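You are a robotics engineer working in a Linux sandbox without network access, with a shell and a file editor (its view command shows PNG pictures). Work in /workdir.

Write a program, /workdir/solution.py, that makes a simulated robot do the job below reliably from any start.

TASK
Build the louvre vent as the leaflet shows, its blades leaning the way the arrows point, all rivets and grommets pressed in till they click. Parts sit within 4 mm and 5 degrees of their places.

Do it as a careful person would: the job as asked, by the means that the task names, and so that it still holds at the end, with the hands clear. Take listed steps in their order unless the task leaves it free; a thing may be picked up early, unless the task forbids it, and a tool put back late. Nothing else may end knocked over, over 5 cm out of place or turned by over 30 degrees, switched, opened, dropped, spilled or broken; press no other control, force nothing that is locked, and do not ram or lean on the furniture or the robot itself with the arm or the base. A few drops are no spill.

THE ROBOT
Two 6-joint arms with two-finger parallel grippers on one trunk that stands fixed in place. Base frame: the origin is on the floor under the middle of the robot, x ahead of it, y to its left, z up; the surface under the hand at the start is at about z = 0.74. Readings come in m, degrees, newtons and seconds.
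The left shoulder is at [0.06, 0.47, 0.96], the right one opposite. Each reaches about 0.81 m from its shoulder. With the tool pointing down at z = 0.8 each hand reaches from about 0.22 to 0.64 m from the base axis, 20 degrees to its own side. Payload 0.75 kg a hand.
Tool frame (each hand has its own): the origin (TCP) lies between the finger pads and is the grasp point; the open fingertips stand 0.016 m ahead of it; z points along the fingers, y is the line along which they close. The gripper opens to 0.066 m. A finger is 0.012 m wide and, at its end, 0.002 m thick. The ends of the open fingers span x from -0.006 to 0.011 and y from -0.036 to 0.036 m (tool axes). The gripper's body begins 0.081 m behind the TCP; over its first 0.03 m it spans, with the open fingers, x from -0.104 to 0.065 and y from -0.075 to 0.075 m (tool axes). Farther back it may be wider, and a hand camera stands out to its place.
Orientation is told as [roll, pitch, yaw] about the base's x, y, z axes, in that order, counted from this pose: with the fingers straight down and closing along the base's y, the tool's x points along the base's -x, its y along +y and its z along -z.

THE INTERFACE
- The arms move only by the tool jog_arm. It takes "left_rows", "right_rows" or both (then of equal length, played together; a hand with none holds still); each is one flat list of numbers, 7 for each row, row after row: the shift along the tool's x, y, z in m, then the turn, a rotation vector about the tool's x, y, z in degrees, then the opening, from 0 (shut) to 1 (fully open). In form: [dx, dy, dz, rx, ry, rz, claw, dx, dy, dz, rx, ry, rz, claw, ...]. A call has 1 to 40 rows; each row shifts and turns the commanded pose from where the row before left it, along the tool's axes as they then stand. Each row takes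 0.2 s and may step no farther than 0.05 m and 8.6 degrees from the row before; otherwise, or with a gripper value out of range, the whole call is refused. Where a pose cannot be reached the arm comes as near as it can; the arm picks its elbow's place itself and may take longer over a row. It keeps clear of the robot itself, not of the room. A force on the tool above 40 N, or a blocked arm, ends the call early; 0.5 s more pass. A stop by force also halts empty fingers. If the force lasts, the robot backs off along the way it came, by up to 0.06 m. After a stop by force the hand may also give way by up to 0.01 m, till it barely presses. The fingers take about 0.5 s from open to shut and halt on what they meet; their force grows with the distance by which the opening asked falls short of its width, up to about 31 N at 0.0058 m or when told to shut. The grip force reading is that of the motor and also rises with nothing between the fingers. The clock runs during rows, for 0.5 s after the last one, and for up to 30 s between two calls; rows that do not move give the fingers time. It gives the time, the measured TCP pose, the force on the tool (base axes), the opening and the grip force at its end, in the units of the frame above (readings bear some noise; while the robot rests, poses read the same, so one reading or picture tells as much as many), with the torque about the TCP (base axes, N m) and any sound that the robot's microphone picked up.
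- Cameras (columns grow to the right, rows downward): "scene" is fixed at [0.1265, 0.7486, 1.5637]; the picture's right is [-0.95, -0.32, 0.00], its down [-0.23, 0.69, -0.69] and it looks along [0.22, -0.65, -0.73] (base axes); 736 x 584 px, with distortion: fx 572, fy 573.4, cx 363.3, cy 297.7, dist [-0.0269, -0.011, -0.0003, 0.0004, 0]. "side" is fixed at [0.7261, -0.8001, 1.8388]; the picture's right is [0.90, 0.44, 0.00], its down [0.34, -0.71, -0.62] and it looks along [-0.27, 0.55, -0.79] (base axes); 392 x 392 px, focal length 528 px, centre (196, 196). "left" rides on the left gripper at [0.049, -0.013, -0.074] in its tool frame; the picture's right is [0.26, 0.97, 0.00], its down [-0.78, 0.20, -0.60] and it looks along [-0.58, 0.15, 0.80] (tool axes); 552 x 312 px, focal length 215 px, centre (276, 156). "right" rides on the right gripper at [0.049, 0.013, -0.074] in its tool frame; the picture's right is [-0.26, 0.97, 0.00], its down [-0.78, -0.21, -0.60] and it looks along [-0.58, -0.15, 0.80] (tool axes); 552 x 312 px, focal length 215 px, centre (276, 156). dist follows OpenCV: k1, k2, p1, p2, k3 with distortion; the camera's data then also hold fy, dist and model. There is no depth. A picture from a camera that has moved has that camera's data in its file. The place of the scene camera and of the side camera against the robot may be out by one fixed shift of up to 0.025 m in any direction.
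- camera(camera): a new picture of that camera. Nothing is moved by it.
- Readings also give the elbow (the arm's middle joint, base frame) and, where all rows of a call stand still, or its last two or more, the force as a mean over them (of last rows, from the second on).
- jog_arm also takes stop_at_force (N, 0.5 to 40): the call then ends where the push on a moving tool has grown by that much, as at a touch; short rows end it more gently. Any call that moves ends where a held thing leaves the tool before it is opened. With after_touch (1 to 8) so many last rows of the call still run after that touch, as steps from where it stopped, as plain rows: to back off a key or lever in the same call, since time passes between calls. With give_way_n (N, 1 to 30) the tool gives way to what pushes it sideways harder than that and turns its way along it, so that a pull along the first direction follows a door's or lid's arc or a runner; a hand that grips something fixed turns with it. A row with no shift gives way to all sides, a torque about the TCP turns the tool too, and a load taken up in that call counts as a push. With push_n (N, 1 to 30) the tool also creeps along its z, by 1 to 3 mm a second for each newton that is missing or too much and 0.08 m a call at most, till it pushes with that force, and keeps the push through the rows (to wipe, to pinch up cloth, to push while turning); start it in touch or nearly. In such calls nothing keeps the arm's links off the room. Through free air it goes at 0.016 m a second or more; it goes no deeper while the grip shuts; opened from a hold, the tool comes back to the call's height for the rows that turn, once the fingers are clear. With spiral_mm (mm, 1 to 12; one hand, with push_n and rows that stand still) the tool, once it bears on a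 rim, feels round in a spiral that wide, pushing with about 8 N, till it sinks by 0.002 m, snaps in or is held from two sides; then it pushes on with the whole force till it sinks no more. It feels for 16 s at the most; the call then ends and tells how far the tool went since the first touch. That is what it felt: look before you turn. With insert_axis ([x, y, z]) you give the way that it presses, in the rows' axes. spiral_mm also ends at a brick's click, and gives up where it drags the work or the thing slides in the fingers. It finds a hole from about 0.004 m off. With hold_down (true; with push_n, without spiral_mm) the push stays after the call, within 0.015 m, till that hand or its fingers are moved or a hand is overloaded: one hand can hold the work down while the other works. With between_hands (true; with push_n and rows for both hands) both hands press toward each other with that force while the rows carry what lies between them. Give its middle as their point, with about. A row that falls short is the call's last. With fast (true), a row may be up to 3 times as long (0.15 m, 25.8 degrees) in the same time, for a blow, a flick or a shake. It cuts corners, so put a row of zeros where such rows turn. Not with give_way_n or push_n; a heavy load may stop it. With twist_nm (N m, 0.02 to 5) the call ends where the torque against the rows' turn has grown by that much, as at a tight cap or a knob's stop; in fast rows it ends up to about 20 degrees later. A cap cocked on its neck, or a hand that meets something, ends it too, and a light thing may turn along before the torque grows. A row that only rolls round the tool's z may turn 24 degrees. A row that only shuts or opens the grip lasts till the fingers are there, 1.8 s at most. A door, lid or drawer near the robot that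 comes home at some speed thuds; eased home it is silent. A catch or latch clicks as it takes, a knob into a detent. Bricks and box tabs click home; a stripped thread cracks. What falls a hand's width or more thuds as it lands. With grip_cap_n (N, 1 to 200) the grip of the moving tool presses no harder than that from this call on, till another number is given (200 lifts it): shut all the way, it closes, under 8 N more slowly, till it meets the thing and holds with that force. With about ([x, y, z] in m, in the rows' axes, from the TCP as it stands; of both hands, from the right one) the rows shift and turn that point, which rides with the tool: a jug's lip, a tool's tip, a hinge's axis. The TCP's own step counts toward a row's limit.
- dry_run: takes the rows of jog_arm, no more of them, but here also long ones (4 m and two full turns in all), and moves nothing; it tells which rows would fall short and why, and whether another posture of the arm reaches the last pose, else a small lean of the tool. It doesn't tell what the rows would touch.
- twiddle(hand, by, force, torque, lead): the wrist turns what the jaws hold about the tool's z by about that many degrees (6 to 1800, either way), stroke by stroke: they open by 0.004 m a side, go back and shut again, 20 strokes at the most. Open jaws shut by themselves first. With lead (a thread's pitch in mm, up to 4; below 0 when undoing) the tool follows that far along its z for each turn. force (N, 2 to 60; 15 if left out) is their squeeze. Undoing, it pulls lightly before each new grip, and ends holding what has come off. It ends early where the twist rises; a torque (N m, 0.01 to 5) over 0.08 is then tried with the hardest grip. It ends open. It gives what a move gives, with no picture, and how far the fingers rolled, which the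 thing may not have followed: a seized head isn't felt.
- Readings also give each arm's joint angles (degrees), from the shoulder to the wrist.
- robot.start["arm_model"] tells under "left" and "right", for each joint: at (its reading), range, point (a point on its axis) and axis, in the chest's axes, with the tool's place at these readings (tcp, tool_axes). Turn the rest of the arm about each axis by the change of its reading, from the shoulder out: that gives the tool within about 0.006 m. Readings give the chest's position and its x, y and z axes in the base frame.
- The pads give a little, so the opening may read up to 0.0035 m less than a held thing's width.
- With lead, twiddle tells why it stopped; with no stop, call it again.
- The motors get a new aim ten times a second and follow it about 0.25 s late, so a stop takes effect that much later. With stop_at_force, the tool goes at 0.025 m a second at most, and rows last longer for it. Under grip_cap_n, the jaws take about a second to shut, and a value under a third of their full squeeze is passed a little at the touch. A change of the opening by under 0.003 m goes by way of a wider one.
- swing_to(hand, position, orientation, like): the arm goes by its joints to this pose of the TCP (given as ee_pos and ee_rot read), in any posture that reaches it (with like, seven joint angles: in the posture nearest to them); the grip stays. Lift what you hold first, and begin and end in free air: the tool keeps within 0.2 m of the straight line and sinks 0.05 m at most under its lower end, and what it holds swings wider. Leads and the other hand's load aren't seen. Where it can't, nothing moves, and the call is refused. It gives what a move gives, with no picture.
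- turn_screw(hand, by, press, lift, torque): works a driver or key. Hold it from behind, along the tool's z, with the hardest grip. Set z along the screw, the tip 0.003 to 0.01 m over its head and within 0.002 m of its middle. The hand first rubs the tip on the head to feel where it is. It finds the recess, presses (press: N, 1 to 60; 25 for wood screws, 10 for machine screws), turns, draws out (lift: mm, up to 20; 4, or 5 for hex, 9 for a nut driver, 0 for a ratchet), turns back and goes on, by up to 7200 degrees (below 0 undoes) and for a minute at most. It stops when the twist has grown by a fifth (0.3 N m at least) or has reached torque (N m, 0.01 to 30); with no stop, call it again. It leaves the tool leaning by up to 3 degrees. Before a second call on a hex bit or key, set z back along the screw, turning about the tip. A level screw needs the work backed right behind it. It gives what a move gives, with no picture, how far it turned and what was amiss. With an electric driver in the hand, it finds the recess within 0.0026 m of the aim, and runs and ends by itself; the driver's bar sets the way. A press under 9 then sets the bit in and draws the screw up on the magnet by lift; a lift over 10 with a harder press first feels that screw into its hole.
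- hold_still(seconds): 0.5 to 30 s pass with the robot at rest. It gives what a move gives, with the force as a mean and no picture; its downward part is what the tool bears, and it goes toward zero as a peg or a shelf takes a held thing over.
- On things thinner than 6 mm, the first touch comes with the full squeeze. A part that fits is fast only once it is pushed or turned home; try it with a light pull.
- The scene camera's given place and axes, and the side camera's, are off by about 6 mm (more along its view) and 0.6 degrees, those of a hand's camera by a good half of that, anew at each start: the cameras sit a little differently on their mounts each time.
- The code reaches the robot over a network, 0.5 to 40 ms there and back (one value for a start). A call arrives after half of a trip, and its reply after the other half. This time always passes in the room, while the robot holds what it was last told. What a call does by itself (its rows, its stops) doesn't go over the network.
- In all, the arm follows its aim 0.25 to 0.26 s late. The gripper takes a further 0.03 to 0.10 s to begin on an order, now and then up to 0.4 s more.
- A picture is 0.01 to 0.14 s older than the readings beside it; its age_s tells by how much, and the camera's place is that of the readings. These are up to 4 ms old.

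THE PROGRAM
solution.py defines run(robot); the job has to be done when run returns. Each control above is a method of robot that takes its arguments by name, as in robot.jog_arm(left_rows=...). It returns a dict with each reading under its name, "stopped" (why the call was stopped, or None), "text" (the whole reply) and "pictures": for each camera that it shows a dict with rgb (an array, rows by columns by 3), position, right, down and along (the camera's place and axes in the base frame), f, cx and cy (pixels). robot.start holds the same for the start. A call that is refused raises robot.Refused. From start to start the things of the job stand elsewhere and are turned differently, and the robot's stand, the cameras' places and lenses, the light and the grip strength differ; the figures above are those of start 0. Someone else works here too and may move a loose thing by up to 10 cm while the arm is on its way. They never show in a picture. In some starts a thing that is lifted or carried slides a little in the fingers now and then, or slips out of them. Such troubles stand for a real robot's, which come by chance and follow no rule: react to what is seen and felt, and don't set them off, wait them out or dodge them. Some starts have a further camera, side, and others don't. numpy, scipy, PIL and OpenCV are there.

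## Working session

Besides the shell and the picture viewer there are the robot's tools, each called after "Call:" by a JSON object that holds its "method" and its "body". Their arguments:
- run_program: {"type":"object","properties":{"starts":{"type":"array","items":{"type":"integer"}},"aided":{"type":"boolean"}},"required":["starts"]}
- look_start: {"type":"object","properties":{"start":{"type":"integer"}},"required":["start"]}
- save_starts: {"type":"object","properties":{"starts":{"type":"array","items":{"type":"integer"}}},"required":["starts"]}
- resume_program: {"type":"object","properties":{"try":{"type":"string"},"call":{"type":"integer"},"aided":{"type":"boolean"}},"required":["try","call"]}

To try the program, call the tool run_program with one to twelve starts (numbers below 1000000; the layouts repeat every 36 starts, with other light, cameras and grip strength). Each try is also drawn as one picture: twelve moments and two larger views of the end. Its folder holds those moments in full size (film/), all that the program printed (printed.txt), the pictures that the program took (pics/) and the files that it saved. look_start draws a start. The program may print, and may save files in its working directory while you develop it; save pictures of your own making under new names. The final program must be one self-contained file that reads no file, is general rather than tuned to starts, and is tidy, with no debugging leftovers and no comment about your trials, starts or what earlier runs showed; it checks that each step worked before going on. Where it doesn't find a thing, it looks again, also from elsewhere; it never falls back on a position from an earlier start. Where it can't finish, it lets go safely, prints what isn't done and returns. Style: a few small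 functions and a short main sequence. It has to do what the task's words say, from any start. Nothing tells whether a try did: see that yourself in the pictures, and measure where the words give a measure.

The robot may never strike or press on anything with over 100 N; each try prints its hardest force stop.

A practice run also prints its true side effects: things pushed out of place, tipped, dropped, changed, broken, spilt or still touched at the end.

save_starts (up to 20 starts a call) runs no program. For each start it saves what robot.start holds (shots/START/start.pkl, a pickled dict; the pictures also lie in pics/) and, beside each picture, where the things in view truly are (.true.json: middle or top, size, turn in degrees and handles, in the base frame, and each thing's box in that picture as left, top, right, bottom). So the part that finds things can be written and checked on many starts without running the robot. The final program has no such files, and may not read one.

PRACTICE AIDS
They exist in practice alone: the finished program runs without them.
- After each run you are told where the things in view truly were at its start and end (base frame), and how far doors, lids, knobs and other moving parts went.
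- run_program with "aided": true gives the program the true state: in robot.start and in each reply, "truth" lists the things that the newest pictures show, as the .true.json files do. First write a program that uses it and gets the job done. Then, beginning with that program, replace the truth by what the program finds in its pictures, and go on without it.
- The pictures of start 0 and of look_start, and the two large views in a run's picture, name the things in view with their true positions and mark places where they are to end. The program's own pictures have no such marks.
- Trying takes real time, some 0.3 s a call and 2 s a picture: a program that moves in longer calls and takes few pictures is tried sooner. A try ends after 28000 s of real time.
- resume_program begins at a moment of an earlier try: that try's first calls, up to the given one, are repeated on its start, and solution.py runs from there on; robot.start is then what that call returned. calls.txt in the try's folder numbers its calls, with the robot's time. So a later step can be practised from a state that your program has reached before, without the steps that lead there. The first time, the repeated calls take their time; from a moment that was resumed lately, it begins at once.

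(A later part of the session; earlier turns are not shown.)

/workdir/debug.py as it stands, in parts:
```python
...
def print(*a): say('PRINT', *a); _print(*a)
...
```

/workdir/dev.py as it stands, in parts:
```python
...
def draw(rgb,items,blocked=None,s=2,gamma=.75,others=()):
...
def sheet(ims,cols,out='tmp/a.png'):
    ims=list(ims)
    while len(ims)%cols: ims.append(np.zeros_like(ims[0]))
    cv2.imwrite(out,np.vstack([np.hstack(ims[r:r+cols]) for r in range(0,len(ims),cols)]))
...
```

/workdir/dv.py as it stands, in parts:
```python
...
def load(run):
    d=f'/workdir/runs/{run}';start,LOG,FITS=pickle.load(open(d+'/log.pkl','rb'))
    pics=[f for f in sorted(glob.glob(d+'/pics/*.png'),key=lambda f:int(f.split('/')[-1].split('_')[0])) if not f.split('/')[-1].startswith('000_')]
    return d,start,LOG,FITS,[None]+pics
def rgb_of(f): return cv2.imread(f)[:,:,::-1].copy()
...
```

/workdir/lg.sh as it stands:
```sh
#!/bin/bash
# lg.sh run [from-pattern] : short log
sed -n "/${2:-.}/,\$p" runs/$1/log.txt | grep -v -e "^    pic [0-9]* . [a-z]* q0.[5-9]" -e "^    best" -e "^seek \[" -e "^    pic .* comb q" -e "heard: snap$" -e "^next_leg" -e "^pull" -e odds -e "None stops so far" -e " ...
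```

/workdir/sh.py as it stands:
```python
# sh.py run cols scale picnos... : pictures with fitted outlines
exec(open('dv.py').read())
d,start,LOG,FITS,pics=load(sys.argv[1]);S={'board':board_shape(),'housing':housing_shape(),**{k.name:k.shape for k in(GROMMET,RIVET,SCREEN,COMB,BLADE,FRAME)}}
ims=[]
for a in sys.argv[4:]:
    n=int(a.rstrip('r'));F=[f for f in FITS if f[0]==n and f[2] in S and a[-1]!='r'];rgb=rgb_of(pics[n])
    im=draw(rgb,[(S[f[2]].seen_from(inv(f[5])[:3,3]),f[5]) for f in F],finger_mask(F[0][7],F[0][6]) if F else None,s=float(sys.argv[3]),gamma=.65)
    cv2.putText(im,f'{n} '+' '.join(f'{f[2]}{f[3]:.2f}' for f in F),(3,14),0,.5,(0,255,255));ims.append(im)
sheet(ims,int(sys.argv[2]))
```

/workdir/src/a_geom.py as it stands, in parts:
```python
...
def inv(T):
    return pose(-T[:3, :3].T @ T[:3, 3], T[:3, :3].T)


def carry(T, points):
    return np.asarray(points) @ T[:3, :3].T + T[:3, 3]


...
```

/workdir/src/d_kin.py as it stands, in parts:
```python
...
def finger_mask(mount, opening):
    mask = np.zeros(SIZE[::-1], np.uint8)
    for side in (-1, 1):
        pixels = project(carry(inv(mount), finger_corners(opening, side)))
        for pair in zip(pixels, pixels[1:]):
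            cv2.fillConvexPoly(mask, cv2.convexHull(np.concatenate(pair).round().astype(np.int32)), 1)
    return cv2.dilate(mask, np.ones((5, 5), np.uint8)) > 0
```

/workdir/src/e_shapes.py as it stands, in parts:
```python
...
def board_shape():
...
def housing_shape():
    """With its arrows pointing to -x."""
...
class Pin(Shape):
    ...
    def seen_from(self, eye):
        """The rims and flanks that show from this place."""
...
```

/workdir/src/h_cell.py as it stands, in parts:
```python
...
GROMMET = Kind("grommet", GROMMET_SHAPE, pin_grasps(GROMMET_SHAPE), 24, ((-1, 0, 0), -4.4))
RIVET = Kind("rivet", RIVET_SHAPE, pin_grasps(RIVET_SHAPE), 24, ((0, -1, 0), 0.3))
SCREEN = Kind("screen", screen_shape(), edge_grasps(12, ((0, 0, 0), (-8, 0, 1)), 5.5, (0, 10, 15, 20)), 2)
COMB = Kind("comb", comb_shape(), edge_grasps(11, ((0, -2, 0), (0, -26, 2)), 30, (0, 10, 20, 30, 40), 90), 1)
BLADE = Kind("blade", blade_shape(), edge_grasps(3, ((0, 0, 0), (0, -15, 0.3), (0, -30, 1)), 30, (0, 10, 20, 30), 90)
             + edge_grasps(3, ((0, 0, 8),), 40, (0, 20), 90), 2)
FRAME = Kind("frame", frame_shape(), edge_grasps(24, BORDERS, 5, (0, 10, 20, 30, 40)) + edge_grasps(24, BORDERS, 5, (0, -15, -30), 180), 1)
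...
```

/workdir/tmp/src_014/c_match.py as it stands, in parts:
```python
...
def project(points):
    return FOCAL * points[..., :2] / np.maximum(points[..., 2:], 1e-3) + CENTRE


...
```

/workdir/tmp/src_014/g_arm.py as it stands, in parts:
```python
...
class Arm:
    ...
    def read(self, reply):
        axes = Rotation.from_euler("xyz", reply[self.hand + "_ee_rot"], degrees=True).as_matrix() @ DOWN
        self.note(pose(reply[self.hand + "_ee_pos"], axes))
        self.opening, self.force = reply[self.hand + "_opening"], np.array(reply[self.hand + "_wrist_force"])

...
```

```bash
cd /workdir; cat dv.py; for s in 97 91; do echo == $s; ./lg.sh 015_start$s | head -90; done
```

```text
import pickle,glob,json,sys,time,build
exec(build.core)
np.set_printoptions(precision=2,suppress=True,linewidth=200)
_d=open('/workdir/dev.py').read();exec(_d[_d.index('def campose'):])
def load(run):
    d=f'/workdir/runs/{run}';start,LOG,FITS=pickle.load(open(d+'/log.pkl','rb'))
    pics=[f for f in sorted(glob.glob(d+'/pics/*.png'),key=lambda f:int(f.split('/')[-1].split('_')[0])) if not f.split('/')[-1].startswith('000_')]
    return d,start,LOG,FITS,[None]+pics
def rgb_of(f): return cv2.imread(f)[:,:,::-1].copy()
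def aims(LOG):
    A={}
    for n,(name,k,r) in enumerate(LOG):
        if isinstance(r,str): continue
        if name=='swing_to': A[k['hand']]=pose(k['position'],Rotation.from_euler('xyz',k['orientation'],degrees=True).as_matrix()@DOWN)
        for h in('left','right'):
            for row in np.reshape(k.get(h+'_rows',[]),(-1,7)): A[h]=A[h]@nudge(np.r_[row[:3],row[3:6]*DEG])
        yield n+1,name,k,r,dict(A)
== 97
orient [9 t22] housing -0
seek [17 t52] [[36.0, 365.0, -1.0, 1.0, -2]]
orient [19 t64] frame -2
seek [37 t122] [[-86.0, 227.0, 12.0, 1.0, 0], [-174.0, 447.0, 0.0, 1.0, 0], [-257.0, 325.0, 0.0, 1.0, 0], [-237.0, 212.0, 12.0, 1.0, 0]]
next_move [37 t122] rivet left cost 0.3 lean 10>10 from [-86.3 226.8 11.8] to [-150 189.9 14] final True
next_move [37 t122] rivet left cost 0.3 lean 10>10 from [-86.3 226.8 11.8] to [-150 189.9 14] final True
take_hold [43 t132] True rivet opening 13.4 err [-0.4 0.1 0.8 0 0.1 0.1]
cramped [46 t136] False [-0.1 -0.1 0.5 -0.1 0.3 0.1]
 lined [50 t141] [0.2 -0.7 -0.1 0 0 0]
 at 7 lag 0.5 [-0.7 0.1 -0.8 0.1 0.1 -0.1] F [0 -2 2]
 at 3 lag 0.5 [-0.3 0.5 -0.3 0.1 0.1 -0.1] F [1 -1 2]
 at 0 lag 0.7 [-0.5 0.7 -0.4 0.2 0.2 0] F [-1 1 2]
 sitlag 0.6
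sits [57 t149] True rivet [-0.8 0.1 -0.1 -0.1 -0.2 0]
next_move [57 t149] rivet left cost 1.0 lean 10>10 from [-173.6 447.3 0.1] to [-150 299.9 14] final True
next_move [57 t149] rivet left cost 1.0 lean 10>10 from [-173.6 447.3 0.1] to [-150 299.9 14] final True
take_hold [66 t165] True rivet opening 13.1 err [-1 0 -0.9 -0.1 -0.2 -0.1]
cramped [69 t172] False [-0.9 -0.1 -1.5 -0.3 -0.5 -0.1]
 lined [73 t177] [-0.2 -0.4 -0.8 0 0.2 -0.2]
 at 7 lag 0.7 [-0.9 0 -0.6 -0.2 -0.1 0.3] F [2 0 2]
 at 3 lag 0.7 [-0.2 0.9 0 -0.1 -0.1 -0.4] F [-4 2 1]
 at 0 lag 0.8 [-0.4 1 -0.5 0 -0.1 0.2] F [-3 3 2]
 sitlag 0.4
sits [80 t185] True rivet [0 0.5 0 -0.2 0 0]
next_move [80 t185] rivet left cost 1.2 lean 10>10 from [-257.2 325.1 0.2] to [-150 244.9 14] final True
next_move [80 t185] rivet left cost 1.2 lean 10>10 from [-257.2 325.1 0.2] to [-150 244.9 14] final True
take_hold [86 t196] True rivet opening 13.3 err [0.8 -0.3 0.8 0.1 0.2 -0.1]
cramped [89 t204] False [0.3 -0.3 0.1 -0.1 0.5 -0.1]
 lined [92 t208] [-0.7 -0.2 -1 -0.2 0 0]
 at 7 lag 0.7 [-0.4 0.8 0.6 0.2 0.1 0.3] F [-1 2 2]
 at 3 lag 0.7 [0 0.8 -1.1 0.3 0.2 0.1] F [0 0 2]
 at 0 lag 0.5 [0.6 -0.3 -0.2 0.1 -0.1 0] F [2 -1 2]
 sitlag 0.6
sits [99 t216] True rivet [-0.7 0.3 0.1 -0.2 0 0]
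next_move [99 t216] rivet left cost 0.5 lean 10>10 from [-237.1 211.9 12.3] to [-150 354.9 14] final True
next_move [99 t216] rivet left cost 0.5 lean 10>10 from [-237.1 211.9 12.3] to [-150 354.9 14] final True
take_hold [105 t225] True rivet opening 13.5 err [0.3 -0.3 0.5 0 0.2 0.1]
cramped [108 t231] False [0.1 -0.2 -0.3 -0.3 -0.1 0.2]
 lined [111 t235] [-0.1 -0.3 0.8 -0.2 -0.2 0.1]
 at 7 lag 2.2 [1.3 -0.8 2.2 -0.3 -0.5 -0.2] F [-3 0 9]
 at 3 lag 0.3 [0.3 -0.3 -0.1 -0.1 -0.1 0] F [-2 0 2]
 at 0 lag 0.2 [0.1 -0.3 0.1 -0.1 0 0] F [-1 1 3]
 sitlag 0.5
sits [118 t243] True rivet [-0.4 -0.4 0.1 -0.1 -0.1 0]
take_hold [127 t263] True board opening 13.6 err [0.3 -0.1 1.3 0 0 -0.1]
take_hold [147 t300] True board opening 13.8 err [0.9 0.4 1.2 -0.4 0.1 0.1]
slide_board [158 t314] [-1.6 -2 0 0 0 0.4] board [464.6 -20.9 753.8] 0.3
seek [158 t314] [[-151.0, 190.0, 14.0, 1.0, -15], [-150.0, 300.0, 14.0, 1.0, 45], [-150.0, 244.0, 14.0, 1.0, 75], [-150.0, 354.0, 14.0, 1.0, 30]]
next_move [158 t314] grommet right cost 6.0 lean 40>40 from [-205 189.9 14] to [55 -122 10] final True
 pic 44 r grommet q0.47 [0 0 0 0 0 0]
take_hold [161 t331] False grommet opening 27.7 err [-37.3 -2.6 -41.8 -0.2 0.2 0.3]
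TROUBLE [161 t331] pick the grommet is not where it was
PRINT the grommet is not where it was; that was attempt 1
recover [161 t331] 
 pic 59 l grommet q0.43 [0 0 0 0 0 0]
seek [200 t484] [[-14.0, 113.0, 23.0, 0.0, 75]]
next_move [200 t484] grommet left cost 13.4 lean 50>40 from [-13.7 113 22.8] to [-180 125 6] final False
 pic 60 l grommet q0.36 [0 0 0 0 0 0]
take_hold [202 t518] False grommet opening 27.8 err [-45.1 -1.6 -34.7 0.7 -0.4 -0.2]
TROUBLE [202 t518] pick the grommet is not where it was
PRINT the grommet is not where it was; that was attempt 2
recover [202 t518] 
 pic 68 l grommet q0.47 [-0.2 0.1 0.2 0.3 0 0]
seek [222 t583] [[-179.0, 72.0, 9.0, -0.0, 79]]
next_move [222 t583] grommet NO PLAN
TROUBLE [222 t583] bring the grommet could not be brought to its place
PRINT the grommet could not be brought to its place; that was attempt 3
recover [222 t583] 
next_move [226 t618] grommet NO PLAN
TROUBLE [226 t618] bring the grommet could not be brought to its place
PRINT the grommet could not be brought to its place; that was attempt 4
recover [226 t618] 
next_move [228 t644] grommet NO PLAN
TROUBLE [228 t644] bring the grommet could not be brought to its place
PRINT the grommet could not be brought to its place; that was attempt 5
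PRINT Not done, because the grommet could not be brought to its place: fit grommets, fit screen, fit combs, fit blades, fit frame, fit rivets
take_hold [236 t689] True board opening 13.8 err [0.3 -0.2 0.4 0 -0.2 0.1]
take_hold [257 t718] True board opening 13.7 err [-0.1 -0.3 1.2 0.1 0 0.2]
slide_board [266 t730] [7.2 -7.3 0 0 0 -3] board [524.1 -16.2 753] 3.7
== 91
orient [12 t39] housing -1
seek [21 t81] [[3.0, 381.0, 0.0, 1.0, -160]]
orient [23 t93] frame -160
seek [41 t153] [[72.0, 213.0, 12.0, 1.0, 0], [36.0, 208.0, 12.0, 1.0, 0], [-215.0, 122.0, 12.0, 1.0, 0], [-252.0, 248.0, 0.0, 1.0, 0]]
next_move [41 t153] rivet left cost 10.0 lean 50>50 from [71.8 212.9 11.9] to [-150 189.9 14] final True
next_move [41 t153] rivet left cost 10.0 lean 50>50 from [71.8 212.9 11.9] to [-150 189.9 14] final True
take_hold [43 t161] False rivet opening 24.9 err [-49 0.1 -38.8 0 -0.2 -0.5]
TROUBLE [43 t161] pick the rivet is not where it was
PRINT the rivet is not where it was; that was attempt 1
recover [43 t161] 
seek [117 t435] [[72.0, 213.0, -252.0, 1.0, 0]]
TROUBLE [117 t435] bring the rivet was not found
PRINT the rivet was not found; that was attempt 2
recover [117 t435] 
seek [196 t719] [[72.0, 213.0, -252.0, 1.0, 0]]
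TROUBLE [196 t719] bring the rivet was not found
PRINT the rivet was not found; that was attempt 3
recover [196 t719] 
seek [235 t886] [[73.0, 213.0, 11.0, 1.0, 0]]
next_move [235 t886] rivet left cost 13.7 lean 40>40 from [72.8 212.6 10.9] to [-150 189.9 14] final True
take_hold [245 t908] True rivet opening 13.7 err [-3.7 0.2 -1.2 -0.1 -0.3 -0.2]
cramped [248 t914] False [-2.6 0 -1.9 0 -0.9 -0.3]
 lined [257 t926] [0.1 -0.5 1.3 0 -0.2 -0.1]
 at 7 lag 3.4 [1.6 -1.2 3.3 -0.5 -0.3 -0.1] F [-1 2 3]
 at 7 lag 0.6 [0.1 0.6 0.6 0.1 -0.3 -0.2] F [3 -4 4]
 at 3 lag 0.9 [0.4 -0.5 0.9 -0.4 -0.2 -0.2] F [-3 4 2]
 at 0 lag 1.0 [1.2 -0.2 0.7 -0.2 -0.5 -0.1] F [-3 4 3]
 sitlag 0.3
sits [265 t935] True rivet [-0.2 0.3 -0.2 -0.3 0 0]
next_move [265 t935] rivet left cost 4.8 lean 40>40 from [35.5 208.1 11.5] to [-150 244.9 14] final True
next_move [265 t935] rivet left cost 4.8 lean 40>40 from [35.5 208.1 11.5] to [-150 244.9 14] final True
take_hold [275 t953] True rivet opening 13.4 err [-2.6 -0.8 -0.8 -0.1 -0.4 -0.1]
cramped [278 t959] False [-0.3 -0.4 -1.5 0 -0.3 -0.1]
 lined [283 t966] [0.5 -0.3 0.4 0 -0.3 0]
 at 7 lag 1.2 [1.5 -0.1 -0.1 -0.1 -0.5 0.3] F [-1 4 2]
 at 3 lag 1.6 [1.4 0.2 1.5 0 -0.6 -0.1] F [3 -1 2]
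 at 0 lag 1.3 [1.6 0 0.6 0 -0.5 0.1] F [-1 4 4]
 sitlag 0.3
sits [290 t974] True rivet [-0.4 0.2 -0.3 -0.3 0.1 0]
next_move [290 t974] rivet left cost 0.3 lean 10>10 from [-215.4 121.6 12.1] to [-150 354.9 14] final True
next_move [290 t974] rivet left cost 0.3 lean 10>10 from [-215.4 121.6 12.1] to [-150 354.9 14] final True
take_hold [298 t989] True rivet opening 13.5 err [0.3 -0.5 -0.2 -0.2 0.2 0]
cramped [301 t994] False [0.8 -0.5 -0.9 -0.8 0.3 0]
 lined [305 t1000] [-0.6 0.3 -1 -0.1 0 0]
 at 7 lag 0.7 [0.8 -0.4 -0.2 0 -0.2 0.1] F [-2 2 2]
 at 3 lag 0.4 [0.3 -0.3 0 -0.2 -0.3 0.1] F [0 -1 2]
 at 0 lag 0.3 [0.3 -0.1 -1.4 0.1 0.2 0.1] F [-4 3 0]
 sitlag 0.5
sits [312 t1007] True rivet [-0.6 -0.1 0.1 -0.2 -0.2 0]
next_move [312 t1007] rivet left cost 0.3 lean 10>10 from [-251.8 248.1 0.1] to [-150 299.9 14] final True
next_move [312 t1007] rivet left cost 0.3 lean 10>10 from [-251.8 248.1 0.1] to [-150 299.9 14] final True
take_hold [320 t1020] True rivet opening 13.7 err [-0.3 -0.1 0.1 -0.1 -0.1 -0.2]
cramped [323 t1025] False [0.3 -0.4 -0.5 -0.4 -0.2 -0.2]
 lined [328 t1032] [-0.3 0.4 -0.2 0.1 0.1 0.3]
 at 7 lag 1.4 [0.6 0.8 1.3 0.1 -0.3 -0.2] F [2 0 2]
 at 3 lag 0.3 [0.2 0.3 0.2 0.1 -0.2 -0.1] F [-3 3 2]
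 at 0 lag 0.3 [0.2 0.1 0.2 0.1 0 0] F [-3 3 2]
 sitlag 0.5
sits [335 t1040] True rivet [-0.6 0.1 -0.1 -0.2 -0.2 0]
take_hold [343 t1060] True board opening 14.1 err [-0.2 0 -0.7 -0.1 0 -0.1]
take_hold [368 t1094] True board opening 14.0 err [0.9 0 0 0.2 0.1 -0.2]
take_hold [391 t1125] True board opening 13.8 err [1.1 -0.2 0.4 0 0.1 0]
slide_board [399 t1136] [-4.3 -0.7 0 0 0 0.6] board [467.3 -141.6 754.1] -1.7
seek [399 t1136] [[-150.0, 190.0, 14.0, 1.0, 13], [-150.0, 245.0, 14.0, 1.0, 13], [-150.0, 354.0, 14.0, 1.0, 28], [-151.0, 300.0, 14.0, 1.0, 13]]
next_move [399 t1136] grommet right cost 0.8 lean 10>10 from [-205 189.9 14] to [55 -122 10] final True
take_hold [407 t1150] True grommet opening 16.5 err [0.6 0.3 0.2 0 -0.1 -0.1]
cramped [410 t1159] False [1.2 0.4 -0.2 -0.2 0.3 -0.1]
 lined [415 t1166] [0 0.3 -0.8 0.2 -0.1 -0.2]
 at 1 lag 1.7 [1.3 0.9 1.6 0.1 -0.4 0] F [-4 -1 4]
thumb [423 t1175] 
 sitlag 0.4
sits [430 t1184] True grommet [0.3 0.3 0.4 0.1 -0.2 0]
next_move [430 t1184] grommet right cost 1.6 lean 20>20 from [-205 244.9 14] to [-55 -122 10] final True
 pic 133 r grommet q0.46 [0 0 0 0 0 0]
take_hold [434 t1194] False grommet opening 28.1 err [-8.3 0.1 -21.4 -0.1 0.2 -0.1]
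TROUBLE [434 t1194] pick the grommet is not where it was
PRINT the grommet is not where it was; that was attempt 1
recover [434 t1194] 
seek [450 t1254] [[-195.0, 63.0, 23.0, 0.0, 178]]
next_move [450 t1254] grommet left cost 39.8 lean 41>33 from [-194.7 63 22.9] to [-70 180 8.8] final False
 pic 140 l grommet q0.40 [0 0 0 0 0 0]
take_hold [454 t1302] False grommet opening 27.9 err [-24.9 30.6 -40.7 0 0 0.2]
TROUBLE [454 t1302] pick the grommet is not where it was
PRINT the grommet is not where it was; that was attempt 2
recover [454 t1302] 
seek [479 t1390] [[-178.0, -232.0, 9.0, 0.0, 2]]
next_move [479 t1390] grommet NO PLAN
TROUBLE [479 t1390] bring the grommet could not be brought to its place
PRINT the grommet could not be brought to its place; that was attempt 3
recover [479 t1390] 
```

```bash
cd /workdir; export OMP_NUM_THREADS=1 OPENBLAS_NUM_THREADS=1; grep -n "pic 44 \|pic 43 " runs/015_start97/log.txt; grep -n "pic 13[23] " runs/015_start91/log.txt;  grep -n "pic 1[5-9] \|pic 2[0-3] " runs/015_start91/log.txt; python3 sh.py 015_start97 2 1.7 44 44r; cp tmp/a.png tmp/b.png;  python3 sh.py 015_start91 2 1.7 133 133r 132 132r
```

```text
153:    pic 43 l all q0.72 [-0.8 -1.5 -0.5  0.   0.1 -0.5]
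154:    pic 43 l board q0.69 [-0.  0.  0. -0.  0. -0.]
159:    pic 44 r all q0.69 [-1.1 -1.5 -0.2  0.2 -0.1  0.2]
160:    pic 44 r grommet q0.47 [0. 0. 0. 0. 0. 0.]
312:    pic 132 r all q0.69 [-0.4 -2.4  0.8  0.4 -0.2  0.2]
313:    pic 132 r grommet q0.52 [-0.1  1.6  0.8 -0.1  0.  -0.2]
314:    pic 133 r all q0.62/0.63 [ 0.1 -0.7 -0.6  0.2  0.   0. ]
315:    pic 133 r grommet q0.46 [0. 0. 0. 0. 0. 0.]
44:    pic 15 l all q0.74 [ 0.1 -1.2 -0.5 -0.1 -0.1 -0.1]
45:    best pic 15 q0.61 (array([362.7, -16.7, 764.4]), array([-0.,  0.,  1.]), 0)
46:    best pic 15 q0.51 (array([368.9, -18.1, 762.4]), array([-0., -0., -1.]), 0)
47:    pic 16 l all q0.71 [ 0.3 -0.9 -0.2 -0.   0.   0. ]
48:    best pic 16 q0.69 (array([362.3, -16.5, 764.3]), array([-0.,  0.,  1.]), 0)
49:    pic 16 l rivet q0.69 [-0.  0.  0. -0. -0. -0.]
50:    pic 17 l all q0.69 [ 0.7 -0.1 -1.5  0.3 -0.1  0.2]
51:    best pic 17 q0.60 (array([327.3, 110.3, 752.2]), array([-0.,  0.,  1.]), 0)
52:    pic 18 l all q0.68 [-0.1 -0.3 -0.1 -0.  -0.1  0. ]
53:    best pic 18 q0.67 (array([327.4, 110. , 752.2]), array([-0.,  0.,  1.]), 0)
54:    pic 18 l rivet q0.67 [ 0.  -0.1 -0.1 -0.1 -0.1  0. ]
58:    pic 19 l all q0.72 [-0.3 -0.7 -1.   0.  -0.4  0. ]
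63:    pic 20 r all q0.74 [ 2.1  0.9 -0.5  0.4 -0.1  0.1]
64:    pic 20 r housing q0.74 [-0.   0.   0.1 -0.  -0.   0. ]
66:    pic 21 l all q0.72 [-0.9  0.6  0.2  0.1 -0.1 -0. ]
67:    pic 22 l all q0.71 [-0.7  1.4  0.7 -0.1  0.1 -0.3]
68:    pic 23 l all q0.72 [-1.1  0.7  0.3  0.2 -0.  -0.2]
```

View /workdir/tmp/b.png

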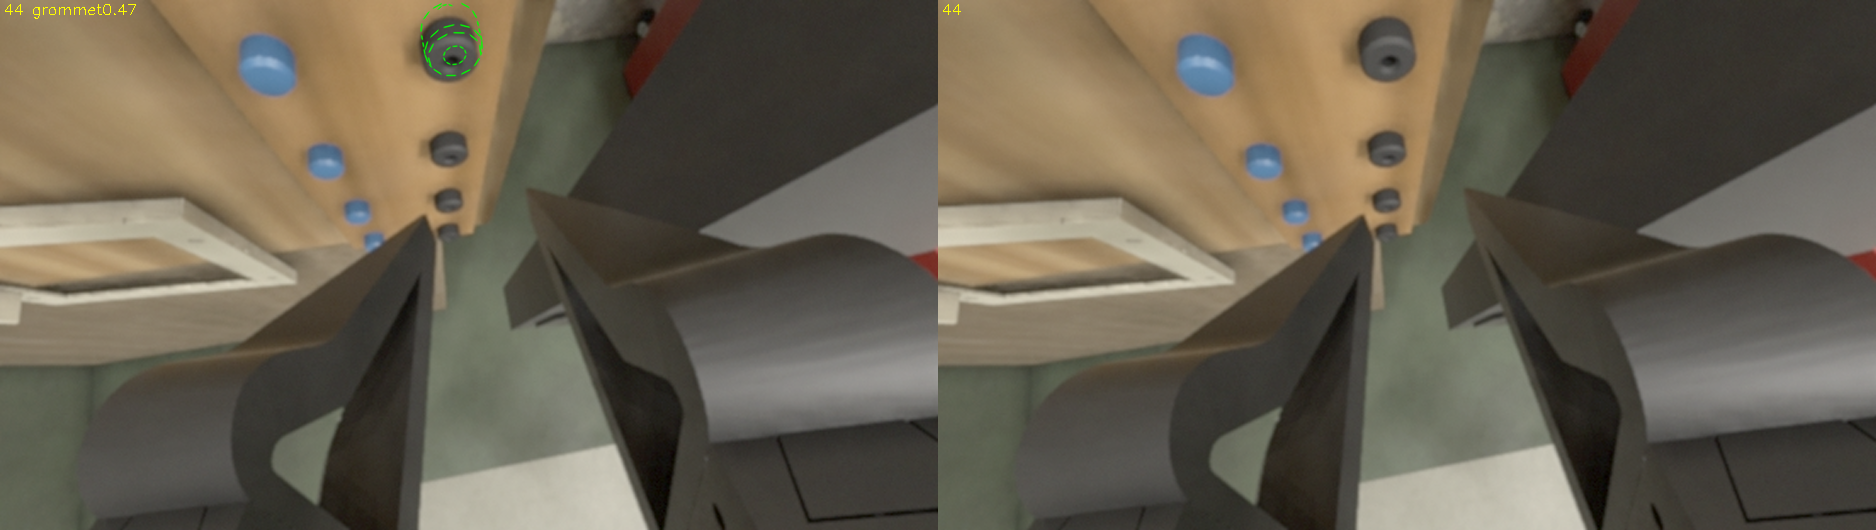

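View /workdir/tmp/a.png

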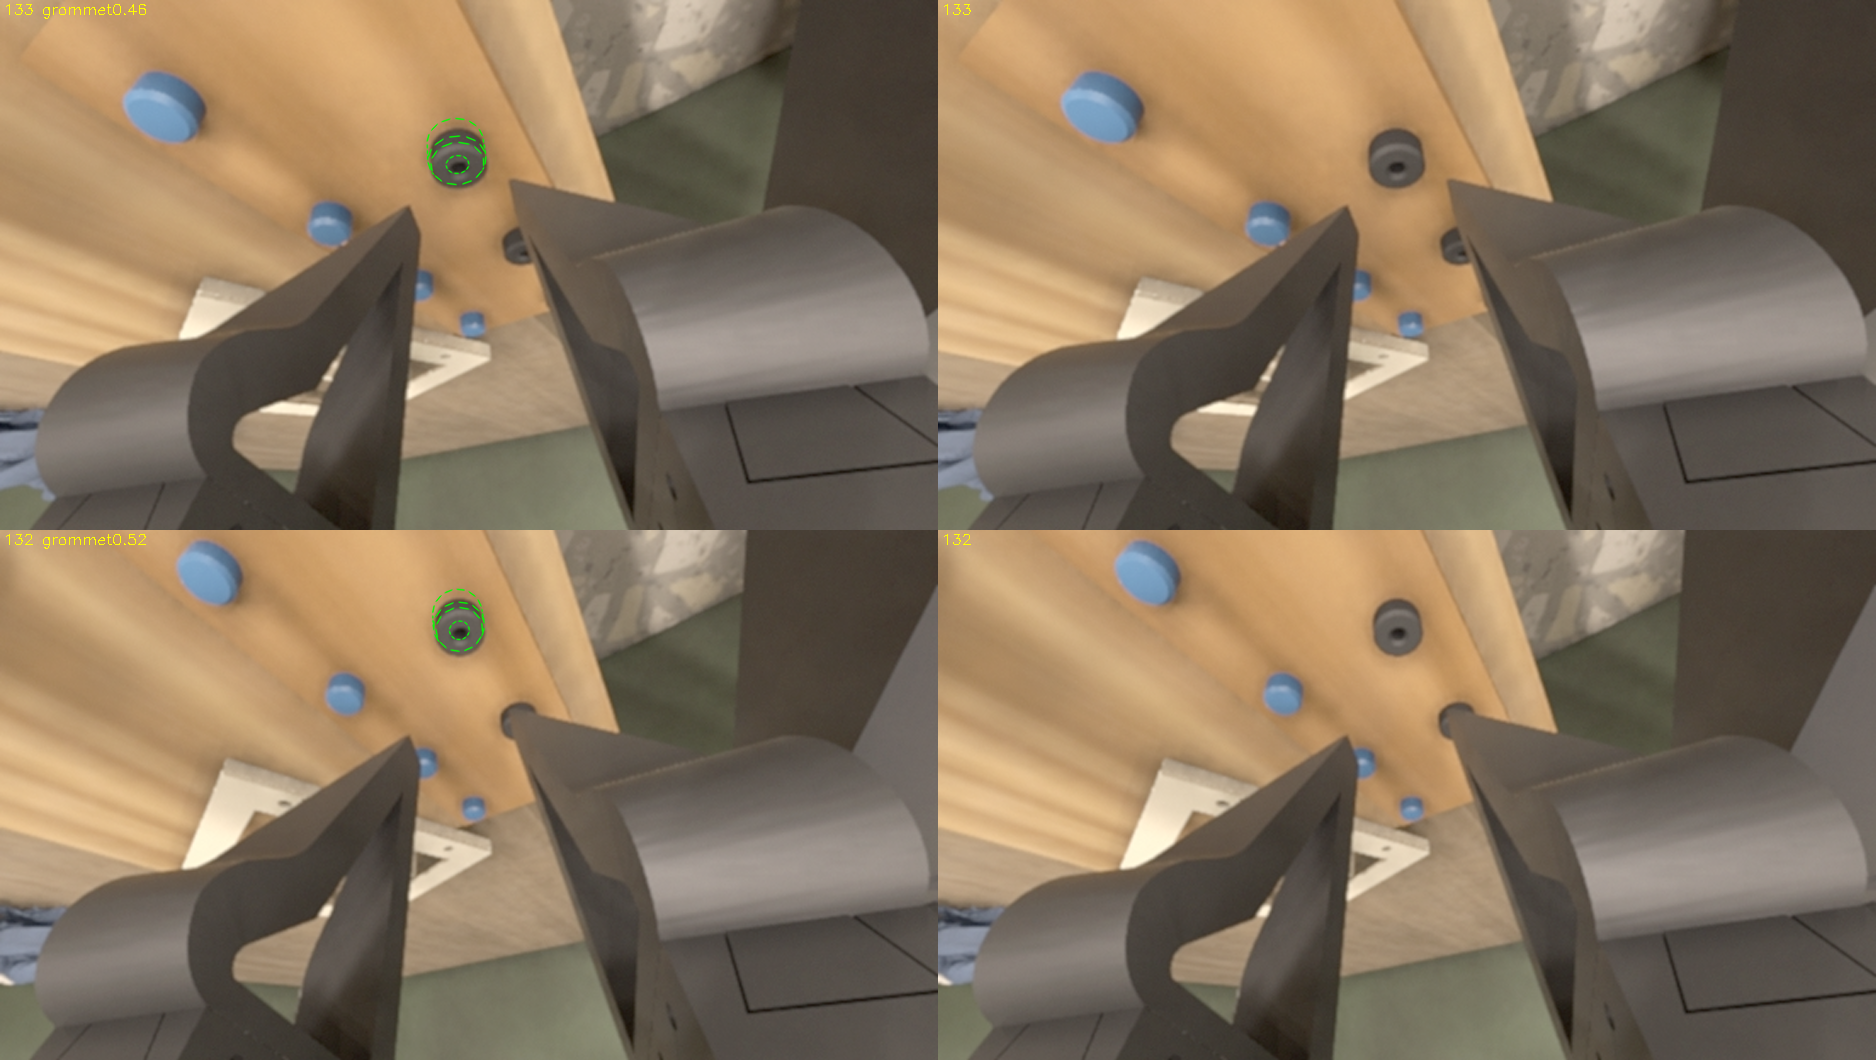

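```bash
cd /workdir; export OMP_NUM_THREADS=1 OPENBLAS_NUM_THREADS=1; cat dev.py | head -60; cat > t22.py <<'E'
exec(open('dv.py').read())
import collections
for run in sorted(glob.glob('runs/015_start*'))+sorted(glob.glob('runs/014_start*')):
    d,start,LOG,FITS,pics=load(run[5:])
    for name in('grommet','rivet'):
        F=[f for f in FITS if f[2]==name and f[3]>0]
        print(run[5:],name,' '.join(f'{f[3]*100:.0f}' for f in F)[:210])
d,start,LOG,FITS,pics=load('015_start97')
print([t for t in start['truth'] if 'grommet' in t['name']][:2])
E
python3 t22.py
```

```text
import pickle,time
exec(open('src/a_geom.py').read()+open('src/c_match.py').read())
np.set_printoptions(precision=2,suppress=True,linewidth=200)
def campose(c):
    U,_,V=np.linalg.svd(np.array([c['right'],c['down'],c['along']]).T); return pose(c['position'],U@V)
def toolpose(h,r): return pose(r[h+'_ee_pos'],Rotation.from_euler('xyz',r[h+'_ee_rot'],degrees=True).as_matrix()@np.diag([-1.,1,-1]))
def roughmask(h):
    m=np.zeros((312,552),np.uint8)
    for poly in([(205,118),(216,140),(185,312),(0,312),(0,200)],[(335,82),(552,92),(552,312),(450,312),(335,112)]):
        poly=np.array(poly)
        if h=='left': poly[:,0]=552-poly[:,0]
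        cv2.fillPoly(m,[poly],1)
    return m>0
def draw(rgb,items,blocked=None,s=2,gamma=.75,others=()):
    im=cv2.resize((255*(rgb[:,:,::-1]/255.)**gamma).astype(np.uint8),None,fx=s,fy=s,interpolation=cv2.INTER_CUBIC)
    if blocked is None: blocked=np.zeros(rgb.shape[:2],bool)
    img=np.zeros(rgb.shape,np.float32)
    for k,(S,T) in enumerate(items):
        S=in_sight(S,T,list(others)+[it for j,it in enumerate(items) if j!=k]);pr=Probes(img,blocked,S,T,4) if len(S.edges) else None
        if pr is None: continue
        for e in project(carry(T,S.edges[pr.index])):
            a,b=(e+.5)*s-.5; a,b=a*.8+b*.2,a*.2+b*.8
            cv2.line(im,tuple((a*16).astype(int).tolist()),tuple((b*16).astype(int).tolist()),[(0,255,0),(255,0,255),(255,255,0),(0,0,255)][k%4],1,cv2.LINE_AA,4)
    return im
def sheet(ims,cols,out='tmp/a.png'):
    ims=list(ims)
    while len(ims)%cols: ims.append(np.zeros_like(ims[0]))
    cv2.imwrite(out,np.vstack([np.hstack(ims[r:r+cols]) for r in range(0,len(ims),cols)]))
def rectify(rgb,T,o,u,v,ur,vr,s=4,gamma=.6,grid=10):
    "T body->camera; plane through o (mm) spanned by u,v"
    uu,vv=np.meshgrid(np.arange(ur[0],ur[1],1/s),np.arange(vr[1],vr[0],-1/s))
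    P=(np.array(o)+uu[...,None]*np.array(u)+vv[...,None]*np.array(v))*MM
    im=cv2.remap((255*(rgb[:,:,::-1]/255.)**gamma).astype(np.uint8),project(carry(T,P)).astype(np.float32),None,cv2.INTER_CUBIC)
    for a in range(int(np.ceil(ur[0]/grid))*grid,int(ur[1]),grid):
        for b in range(int(np.ceil(vr[0]/grid))*grid,int(vr[1]),grid):
            cv2.circle(im,(int((a-ur[0])*s),int((vr[1]-b)*s)),1,(0,255,0),-1)
        if a%(2*grid)==0: cv2.putText(im,str(a),(int((a-ur[0])*s)-10,12),0,.4,(255,255,255),1)
    for b in range(int(np.ceil(vr[0]/grid))*grid,int(vr[1]),grid):
        if b%(2*grid)==0: cv2.putText(im,str(b),(0,int((vr[1]-b)*s)+4),0,.4,(255,255,255),1)
    return im
def stack(ims,out='tmp/a.png',axis=0):
    w=max(i.shape[1-axis] for i in ims)
    ims=[cv2.copyMakeBorder(i,0,(w-i.shape[0])*axis,0,(w-i.shape[1])*(1-axis),0) for i in ims]
    im=np.concatenate(ims,axis); cv2.imwrite(out,im); return im
015_start102 grommet 52 67 59 58 69 67 68 67 68 64 67 68 66 67 70 67 68 55 58 62 68 68 64 60 63
015_start102 rivet 67 66 63 70 68 68 66 65 66 60 63 64 63 63 63 63 59 61 63 65 60 66 64 65 64 63 68 63 30 51 50 52 51 50 56 48 59 67 63 62 68 70 68 69 67 69 66 69 70 64 69 54 62 67 65 69 67 64 69 58 59 52 59 19
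015_start74 grommet 
015_start74 rivet 66 66 66 65 64 67 60 56 65 61 68 63 61 66 62 66 66 67 67 62 66 69 62 65 68 65 69 68 72 69 67 67 67 69 67 64 64 64 61 64 63 65 64 65 65 64 64 64 68 66 66 65 65 64 64 64 64 64 64
015_start75 grommet 68 71 64 64 67 63 68 67 64 70 68 71 65 66 66 63 68 69 64 68 68 70 66 60 64 64 67 70 58 60 61
015_start75 rivet 64 69 68 70 61 58 60 58 65 68 69 63 62 66 71 70 67 67 69 18 69 72 71 65 65 66 69 64 64 65 63 71 71 71 69 71 69 70 68 67 70 68 70 12 52 44 52 59 51 50 55 58 60 64 47
015_start78 grommet 61 63 57 53 68 68 70 65 64 67 65 67 66 61 69 68 72 69 65 64 67 69 68 70 66 67 67
015_start78 rivet 67 69 69 68 66 67 66 69 68 66 66 66 69 65 64 65 68 67 68 62 66 63 68 66 64 68 72 72 70 67 71 71 69 69 67 70 72 71 71 67 69 68 71 61 65 65
015_start80 grommet 67 68 69 67 70 67 67 69 66 72 70 68 58 55 67 67 69 70 67 67
015_start80 rivet 65 68 67 69 62 68 61 63 61 65 63 62 67 63 64 65 64 67 65 67 63 65 71 62 67 65 63 69 64 66 65 64 67 66 70 64 68 66 68 69 67 67 68 69 69 68 67 68 70 57 69 69
015_start82 grommet 58 66 55 55 71 68 71 65 69 66 66 68 68 65 71 68 71 67 65 67 67 70 67 64 66
015_start82 rivet 64 68 66 62 67 69 63 64 67 67 69 65 67 67 66 68 65 67 67 69 67 64 62 62 65 70 70 68 68 69 71 71 68 68 69 71 71 72 71 70 67 68 70 65 66 64 68
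015_start83 grommet 67 66 60 56 70 66 67 60 68 65 67 68 68 67 70 69 70 66 57 64 68 70 67 61 66
015_start83 rivet 66 67 62 68 67 33 66 66 69 58 60 71 68 70 62 65 73 63 66 59 62 64 70 69 67 68 69 69 70 65 65 64 64 64 64 60 68 69 63 63 65 68 71 66 66 72 65 69 69 68 69 71 71 69 68 69 60 66 66 59 67
015_start85 grommet 65 66 57 54 71 66 70 68 69 66 66 68 69 69 70 69 71 70 65 63 69 70 69 66 66
015_start85 rivet 69 64 67 68 64 66 64 62 64 67 72 70 70 67 71 71 71 63 62 64 67 69 64 66 66 64 66 64 65 67 67 70 70 70 70 70 72 73 72 73 73 72 73 73 72 73 66 20 52 54 57 55 57 64 33 68 70 70 61 65 70 70 71 71 69 69 69 69 70 71 
015_start86 grommet 66 62 58 53 71 69 71 65 69 68 63 67 65 64 71 70 70 70 66 69 69 72 69 65 66
015_start86 rivet 69 65 66 69 63 65 66 65 68 63 66 64 64 66 61 67 65 68 66 67 70 64 67 67 67 69 68 70 69 66 70 72 66 70 69 72 72 71 68 70 68 71 61 64 67
015_start91 grommet 62 64 65 65 66 52 46 51 40 50
015_start91 rivet 69 66 69 67 66 69 72 65 69 69 66 71 69 68 68 66 66 63 63 60 63 63 63 62 62
015_start97 grommet 47 43 36 47
015_start97 rivet 69 68 65 69 66 68 60 62 66 68 68 63 63 65 65 64 64 61 67 65 67 62 60 64
015_start98 grommet 64 67 55 60 62 61 60 60 60 61 59 72 68 72 68 69 66 68 68 69 68 71 69 70 70 69 66 68 70 65 65 67
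015_start98 rivet 70 70 70 65 66 67 66 64 66 64 67 67 66 67 70 69 66 65 62 63 66 63 66 72 71 69 64 64 63
014_start0 grommet 69 69 65 66 68 65 66 67 65 69 69 68 66 68 69 64 67 68 68 69 67 69 67 64 65 67 70 68 60 58 66
014_start0 rivet 66 65 64 69 64 66 64 65 67 65 61 60 61 59 64 63 68 64 63 66 65 65 61 59 66 70 72 62 57 72 67 70 67 64 69 70 71 66 63 67 68 71 61 62 67
014_start13 grommet 67 66 60 57 70 66 65 62 66 65 66 66 69 66 67 67 69 70 70 67 65 66 66 67 68 70 65 64 64
014_start13 rivet 67 65 66 68 64 65 64 63 65 70 70 66 64 33 28 68 65 65 63 66 67 61 66 63 63 64 67 69 61 63 66 65 69 65 64 65 67 69 71 70 69 60 71 65 64 73 65 67 69 65 68
014_start2 grommet 66 66 61 65 65 65 68 67 66 68 66 68 61 65 65 65 66 69 70 70 65 67 64 59 58 61 65 65 64 61
014_start2 rivet 64 65 64 63 63 64 60 61 64 59 62 61 63 63 57 60 65 61 63 60 65 62 62 62
014_start22 grommet 67 69 62 60 66 67 69 67 63 69 66 70 59 61 66 65 69 68 67 71 65 66 65 59 61 64 67 65 60 66
014_start22 rivet 66 64 66 68 62 65 58 58 63 60 59 60 59 64 62 64 62 65 66 66 67 62 66 66 71 72 70 70 69 67 70 52 60 65 63 67 61 65 64 64 67 54 60 64
014_start26 grommet 68 67 58 58 70 67 68 63 63 66 66 66 69 66 65 68 68 69 59 58 64 67 66 62 64 64
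014_start26 rivet 67 65 61 64 64 65 66 66 62 60 64 67 64 65 65 66 64 65 69 63 65 58 59 57 59 58 59 59 58 57 57 59 58 56 57 56 58 56 63 64 59 55 70 68 67 67 60 73 69 72 67 71 69 67 70 70 68 69 70 71 70 70 69 64 70 54 63 62
014_start3 grommet 
014_start3 rivet 63 65 69 68 61 63 64 63 64 59 64 66 64 64 67 69 66 62 66 73 69 71 71 70
014_start34 grommet 66 68 66 65 68 65 67 70 68 71 71 70 63 60 67 69 70 70 61 62
014_start34 rivet 68 69 68 56 70 72 67 69 74 66 71 68 68 67 66 67 65 66 67
014_start47 grommet 
014_start47 rivet 66 67 66 68 70 69 63 65 74 62 68 60 64 66 65 66 67 68 65 67 68
014_start6 grommet 68 67 59 59 71 66 69 65 69 66 67 67 67 66 68 67 70 70 59 69 66 67 64 68 66
014_start6 rivet 67 68 68 66 66 67 63 66 67 66 67 61 60 65 64 66 64 67 66
014_start61 grommet 67 66 58 54 69 66 67 68 67 66 67 67 70 69 69 65 69 65 59 65 67 69 66 64 66
014_start61 rivet 69 67 68 64 66 69 64 63 66 69 69 62 59 65 64 67 62 60 67 66 66 62 60 66
014_start66 grommet 54 67 56 57 70 68 69 65 63 67 66 66 70 67 71 68 70 67 65 68 68 70 69 63 66
014_start66 rivet 67 65 63 68 68 37 68 68 69 67 65 74 64 69 65 65 65 67 66 56 57 67 67 69 66 68 68 71 70 69 69 70 68 71 68 67 67 69 72 70 70 69 63 65 64 64 64
014_start8 grommet 67 68 69 69 67 51 66 68 66 67 66 71 70 70 57 59 67 64 66 66 61 65
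014_start8 rivet 67 65 67 66 63 64 61 63 64 61 64 60 61 63 62 66 63 60 65 65 66 63 63 65
[{'name': 'rubber grommet', 'centre': [0.32, 0.325, 0.768], 'size': [0.018, 0.018, 0.016], 'yaw': -90.0, 'tilt': 0, 'foot_top_z': [0.76, 0.776]}, {'name': 'rubber grommet', 'centre': [0.32, 0.27, 0.768], 'size': [0.018, 0.018, 0.016], 'yaw': -90.0, 'tilt': 0, 'foot_top_z': [0.76, 0.776]}]
```

```bash
cd /workdir; export OMP_NUM_THREADS=1 OPENBLAS_NUM_THREADS=1; cat > zoom.py <<'E'
# zoom.py name run:pic ... : crops round a fitted thing
exec(open('dv.py').read())
S={'board':board_shape(),'housing':housing_shape(),**{k.name:k.shape for k in(GROMMET,RIVET,SCREEN,COMB,BLADE,FRAME)}}
name=sys.argv[1];a_,b_=[],[]
for a in sys.argv[2:]:
    run,n=a.split(':');n=int(n);d,start,LOG,FITS,pics=load(run)
    f=[f for f in FITS if f[0]==n and f[2]==name][-1];rgb=rgb_of(pics[n]);s=5
    c=project(carry(f[5],[[0,0,.003]]))[0];x,y=(np.clip(c,30,[521,281])*s).astype(int)
    for out,items in((a_,[(S[name].seen_from(inv(f[5])[:3,3]),f[5])]),(b_,[])):
        im=draw(rgb,items,finger_mask(f[7],f[6]),s=s,gamma=.5)[y-150:y+150,x-150:x+150].copy()
        cv2.putText(im,f'{a[4:]} {f[3]:.2f}',(3,14),0,.5,(0,255,255));out.append(im)
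sheet(a_+b_,len(a_))
E
grep -h "grommet q" runs/015_start91/log.txt | head -8;grep -h "grommet q" runs/015_start85/log.txt | head -12; python3 zoom.py grommet 015_start97:44 015_start91:133 015_start91:132 $(grep -h "grommet q" runs/015_start91/log.txt | head -2 | awk '{print "015_start91:"$2}') $(grep -h "grommet q" runs/015_start85/log.txt | head -1 | awk '{print "015_start85:"$2}')
```

```text
    pic 127 r grommet q0.62 [ 0.9  0.2 -0.1  0.1 -0.  -0. ]
    pic 128 r grommet q0.64 [ 0.2  0.3 -0.2  0.1 -0.  -0. ]
    pic 129 r grommet q0.65 [ 0.4  0.7 -0.3  0.4 -0.3 -0. ]
    pic 130 r grommet q0.65 [ 0.1  0.3 -0.2  0.4 -0.2 -0. ]
    pic 131 r grommet q0.66 [ 0.3  0.4  0.4  0.1 -0.2  0. ]
    pic 132 r grommet q0.52 [-0.1  1.6  0.8 -0.1  0.  -0.2]
    pic 133 r grommet q0.46 [0. 0. 0. 0. 0. 0.]
    pic 139 r grommet q0.51 [-0.  -0.4 -0.1  0.1 -0.1  0. ]
    pic 52 r grommet q0.65 [ 0.7 -0.4 -0.5 -0.   0.   0. ]
    pic 53 r grommet q0.66 [ 0.1  0.8 -0.2 -0.1 -0.  -0. ]
    pic 54 r grommet q0.57/0.58 [ 0.3 -0.7 -1.1 -1.2 -0.3  0. ]
    pic 55 r grommet q0.54/0.54 [ 0.  -0.1  0.  -0.3 -0.3 -0. ]
    pic 56 r grommet q0.71 [-0.4  0.3  0.3 -0.5 -0.  -0. ]
    pic 57 l grommet q0.66 [ 0.7  0.2  0.1  0.  -0.  -0. ]
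    pic 58 l grommet q0.70 [ 0.4  0.3  0.  -0.  -0.  -0. ]
    pic 59 l grommet q0.68 [ 0.7 -0.7 -0.  -0.3 -0.3 -0. ]
    pic 60 l grommet q0.69 [ 0.2 -0.2 -0.3 -0.1 -0.3  0. ]
    pic 61 l grommet q0.66 [-0.6  0.9 -0.3 -0.2 -0.3 -0. ]
    pic 62 r grommet q0.66 [-0.1  0.5  0.6  0.2 -0.1 -0. ]
    pic 63 r grommet q0.68 [-0.1  0.2 -0.1  0.1 -0.  -0. ]
```

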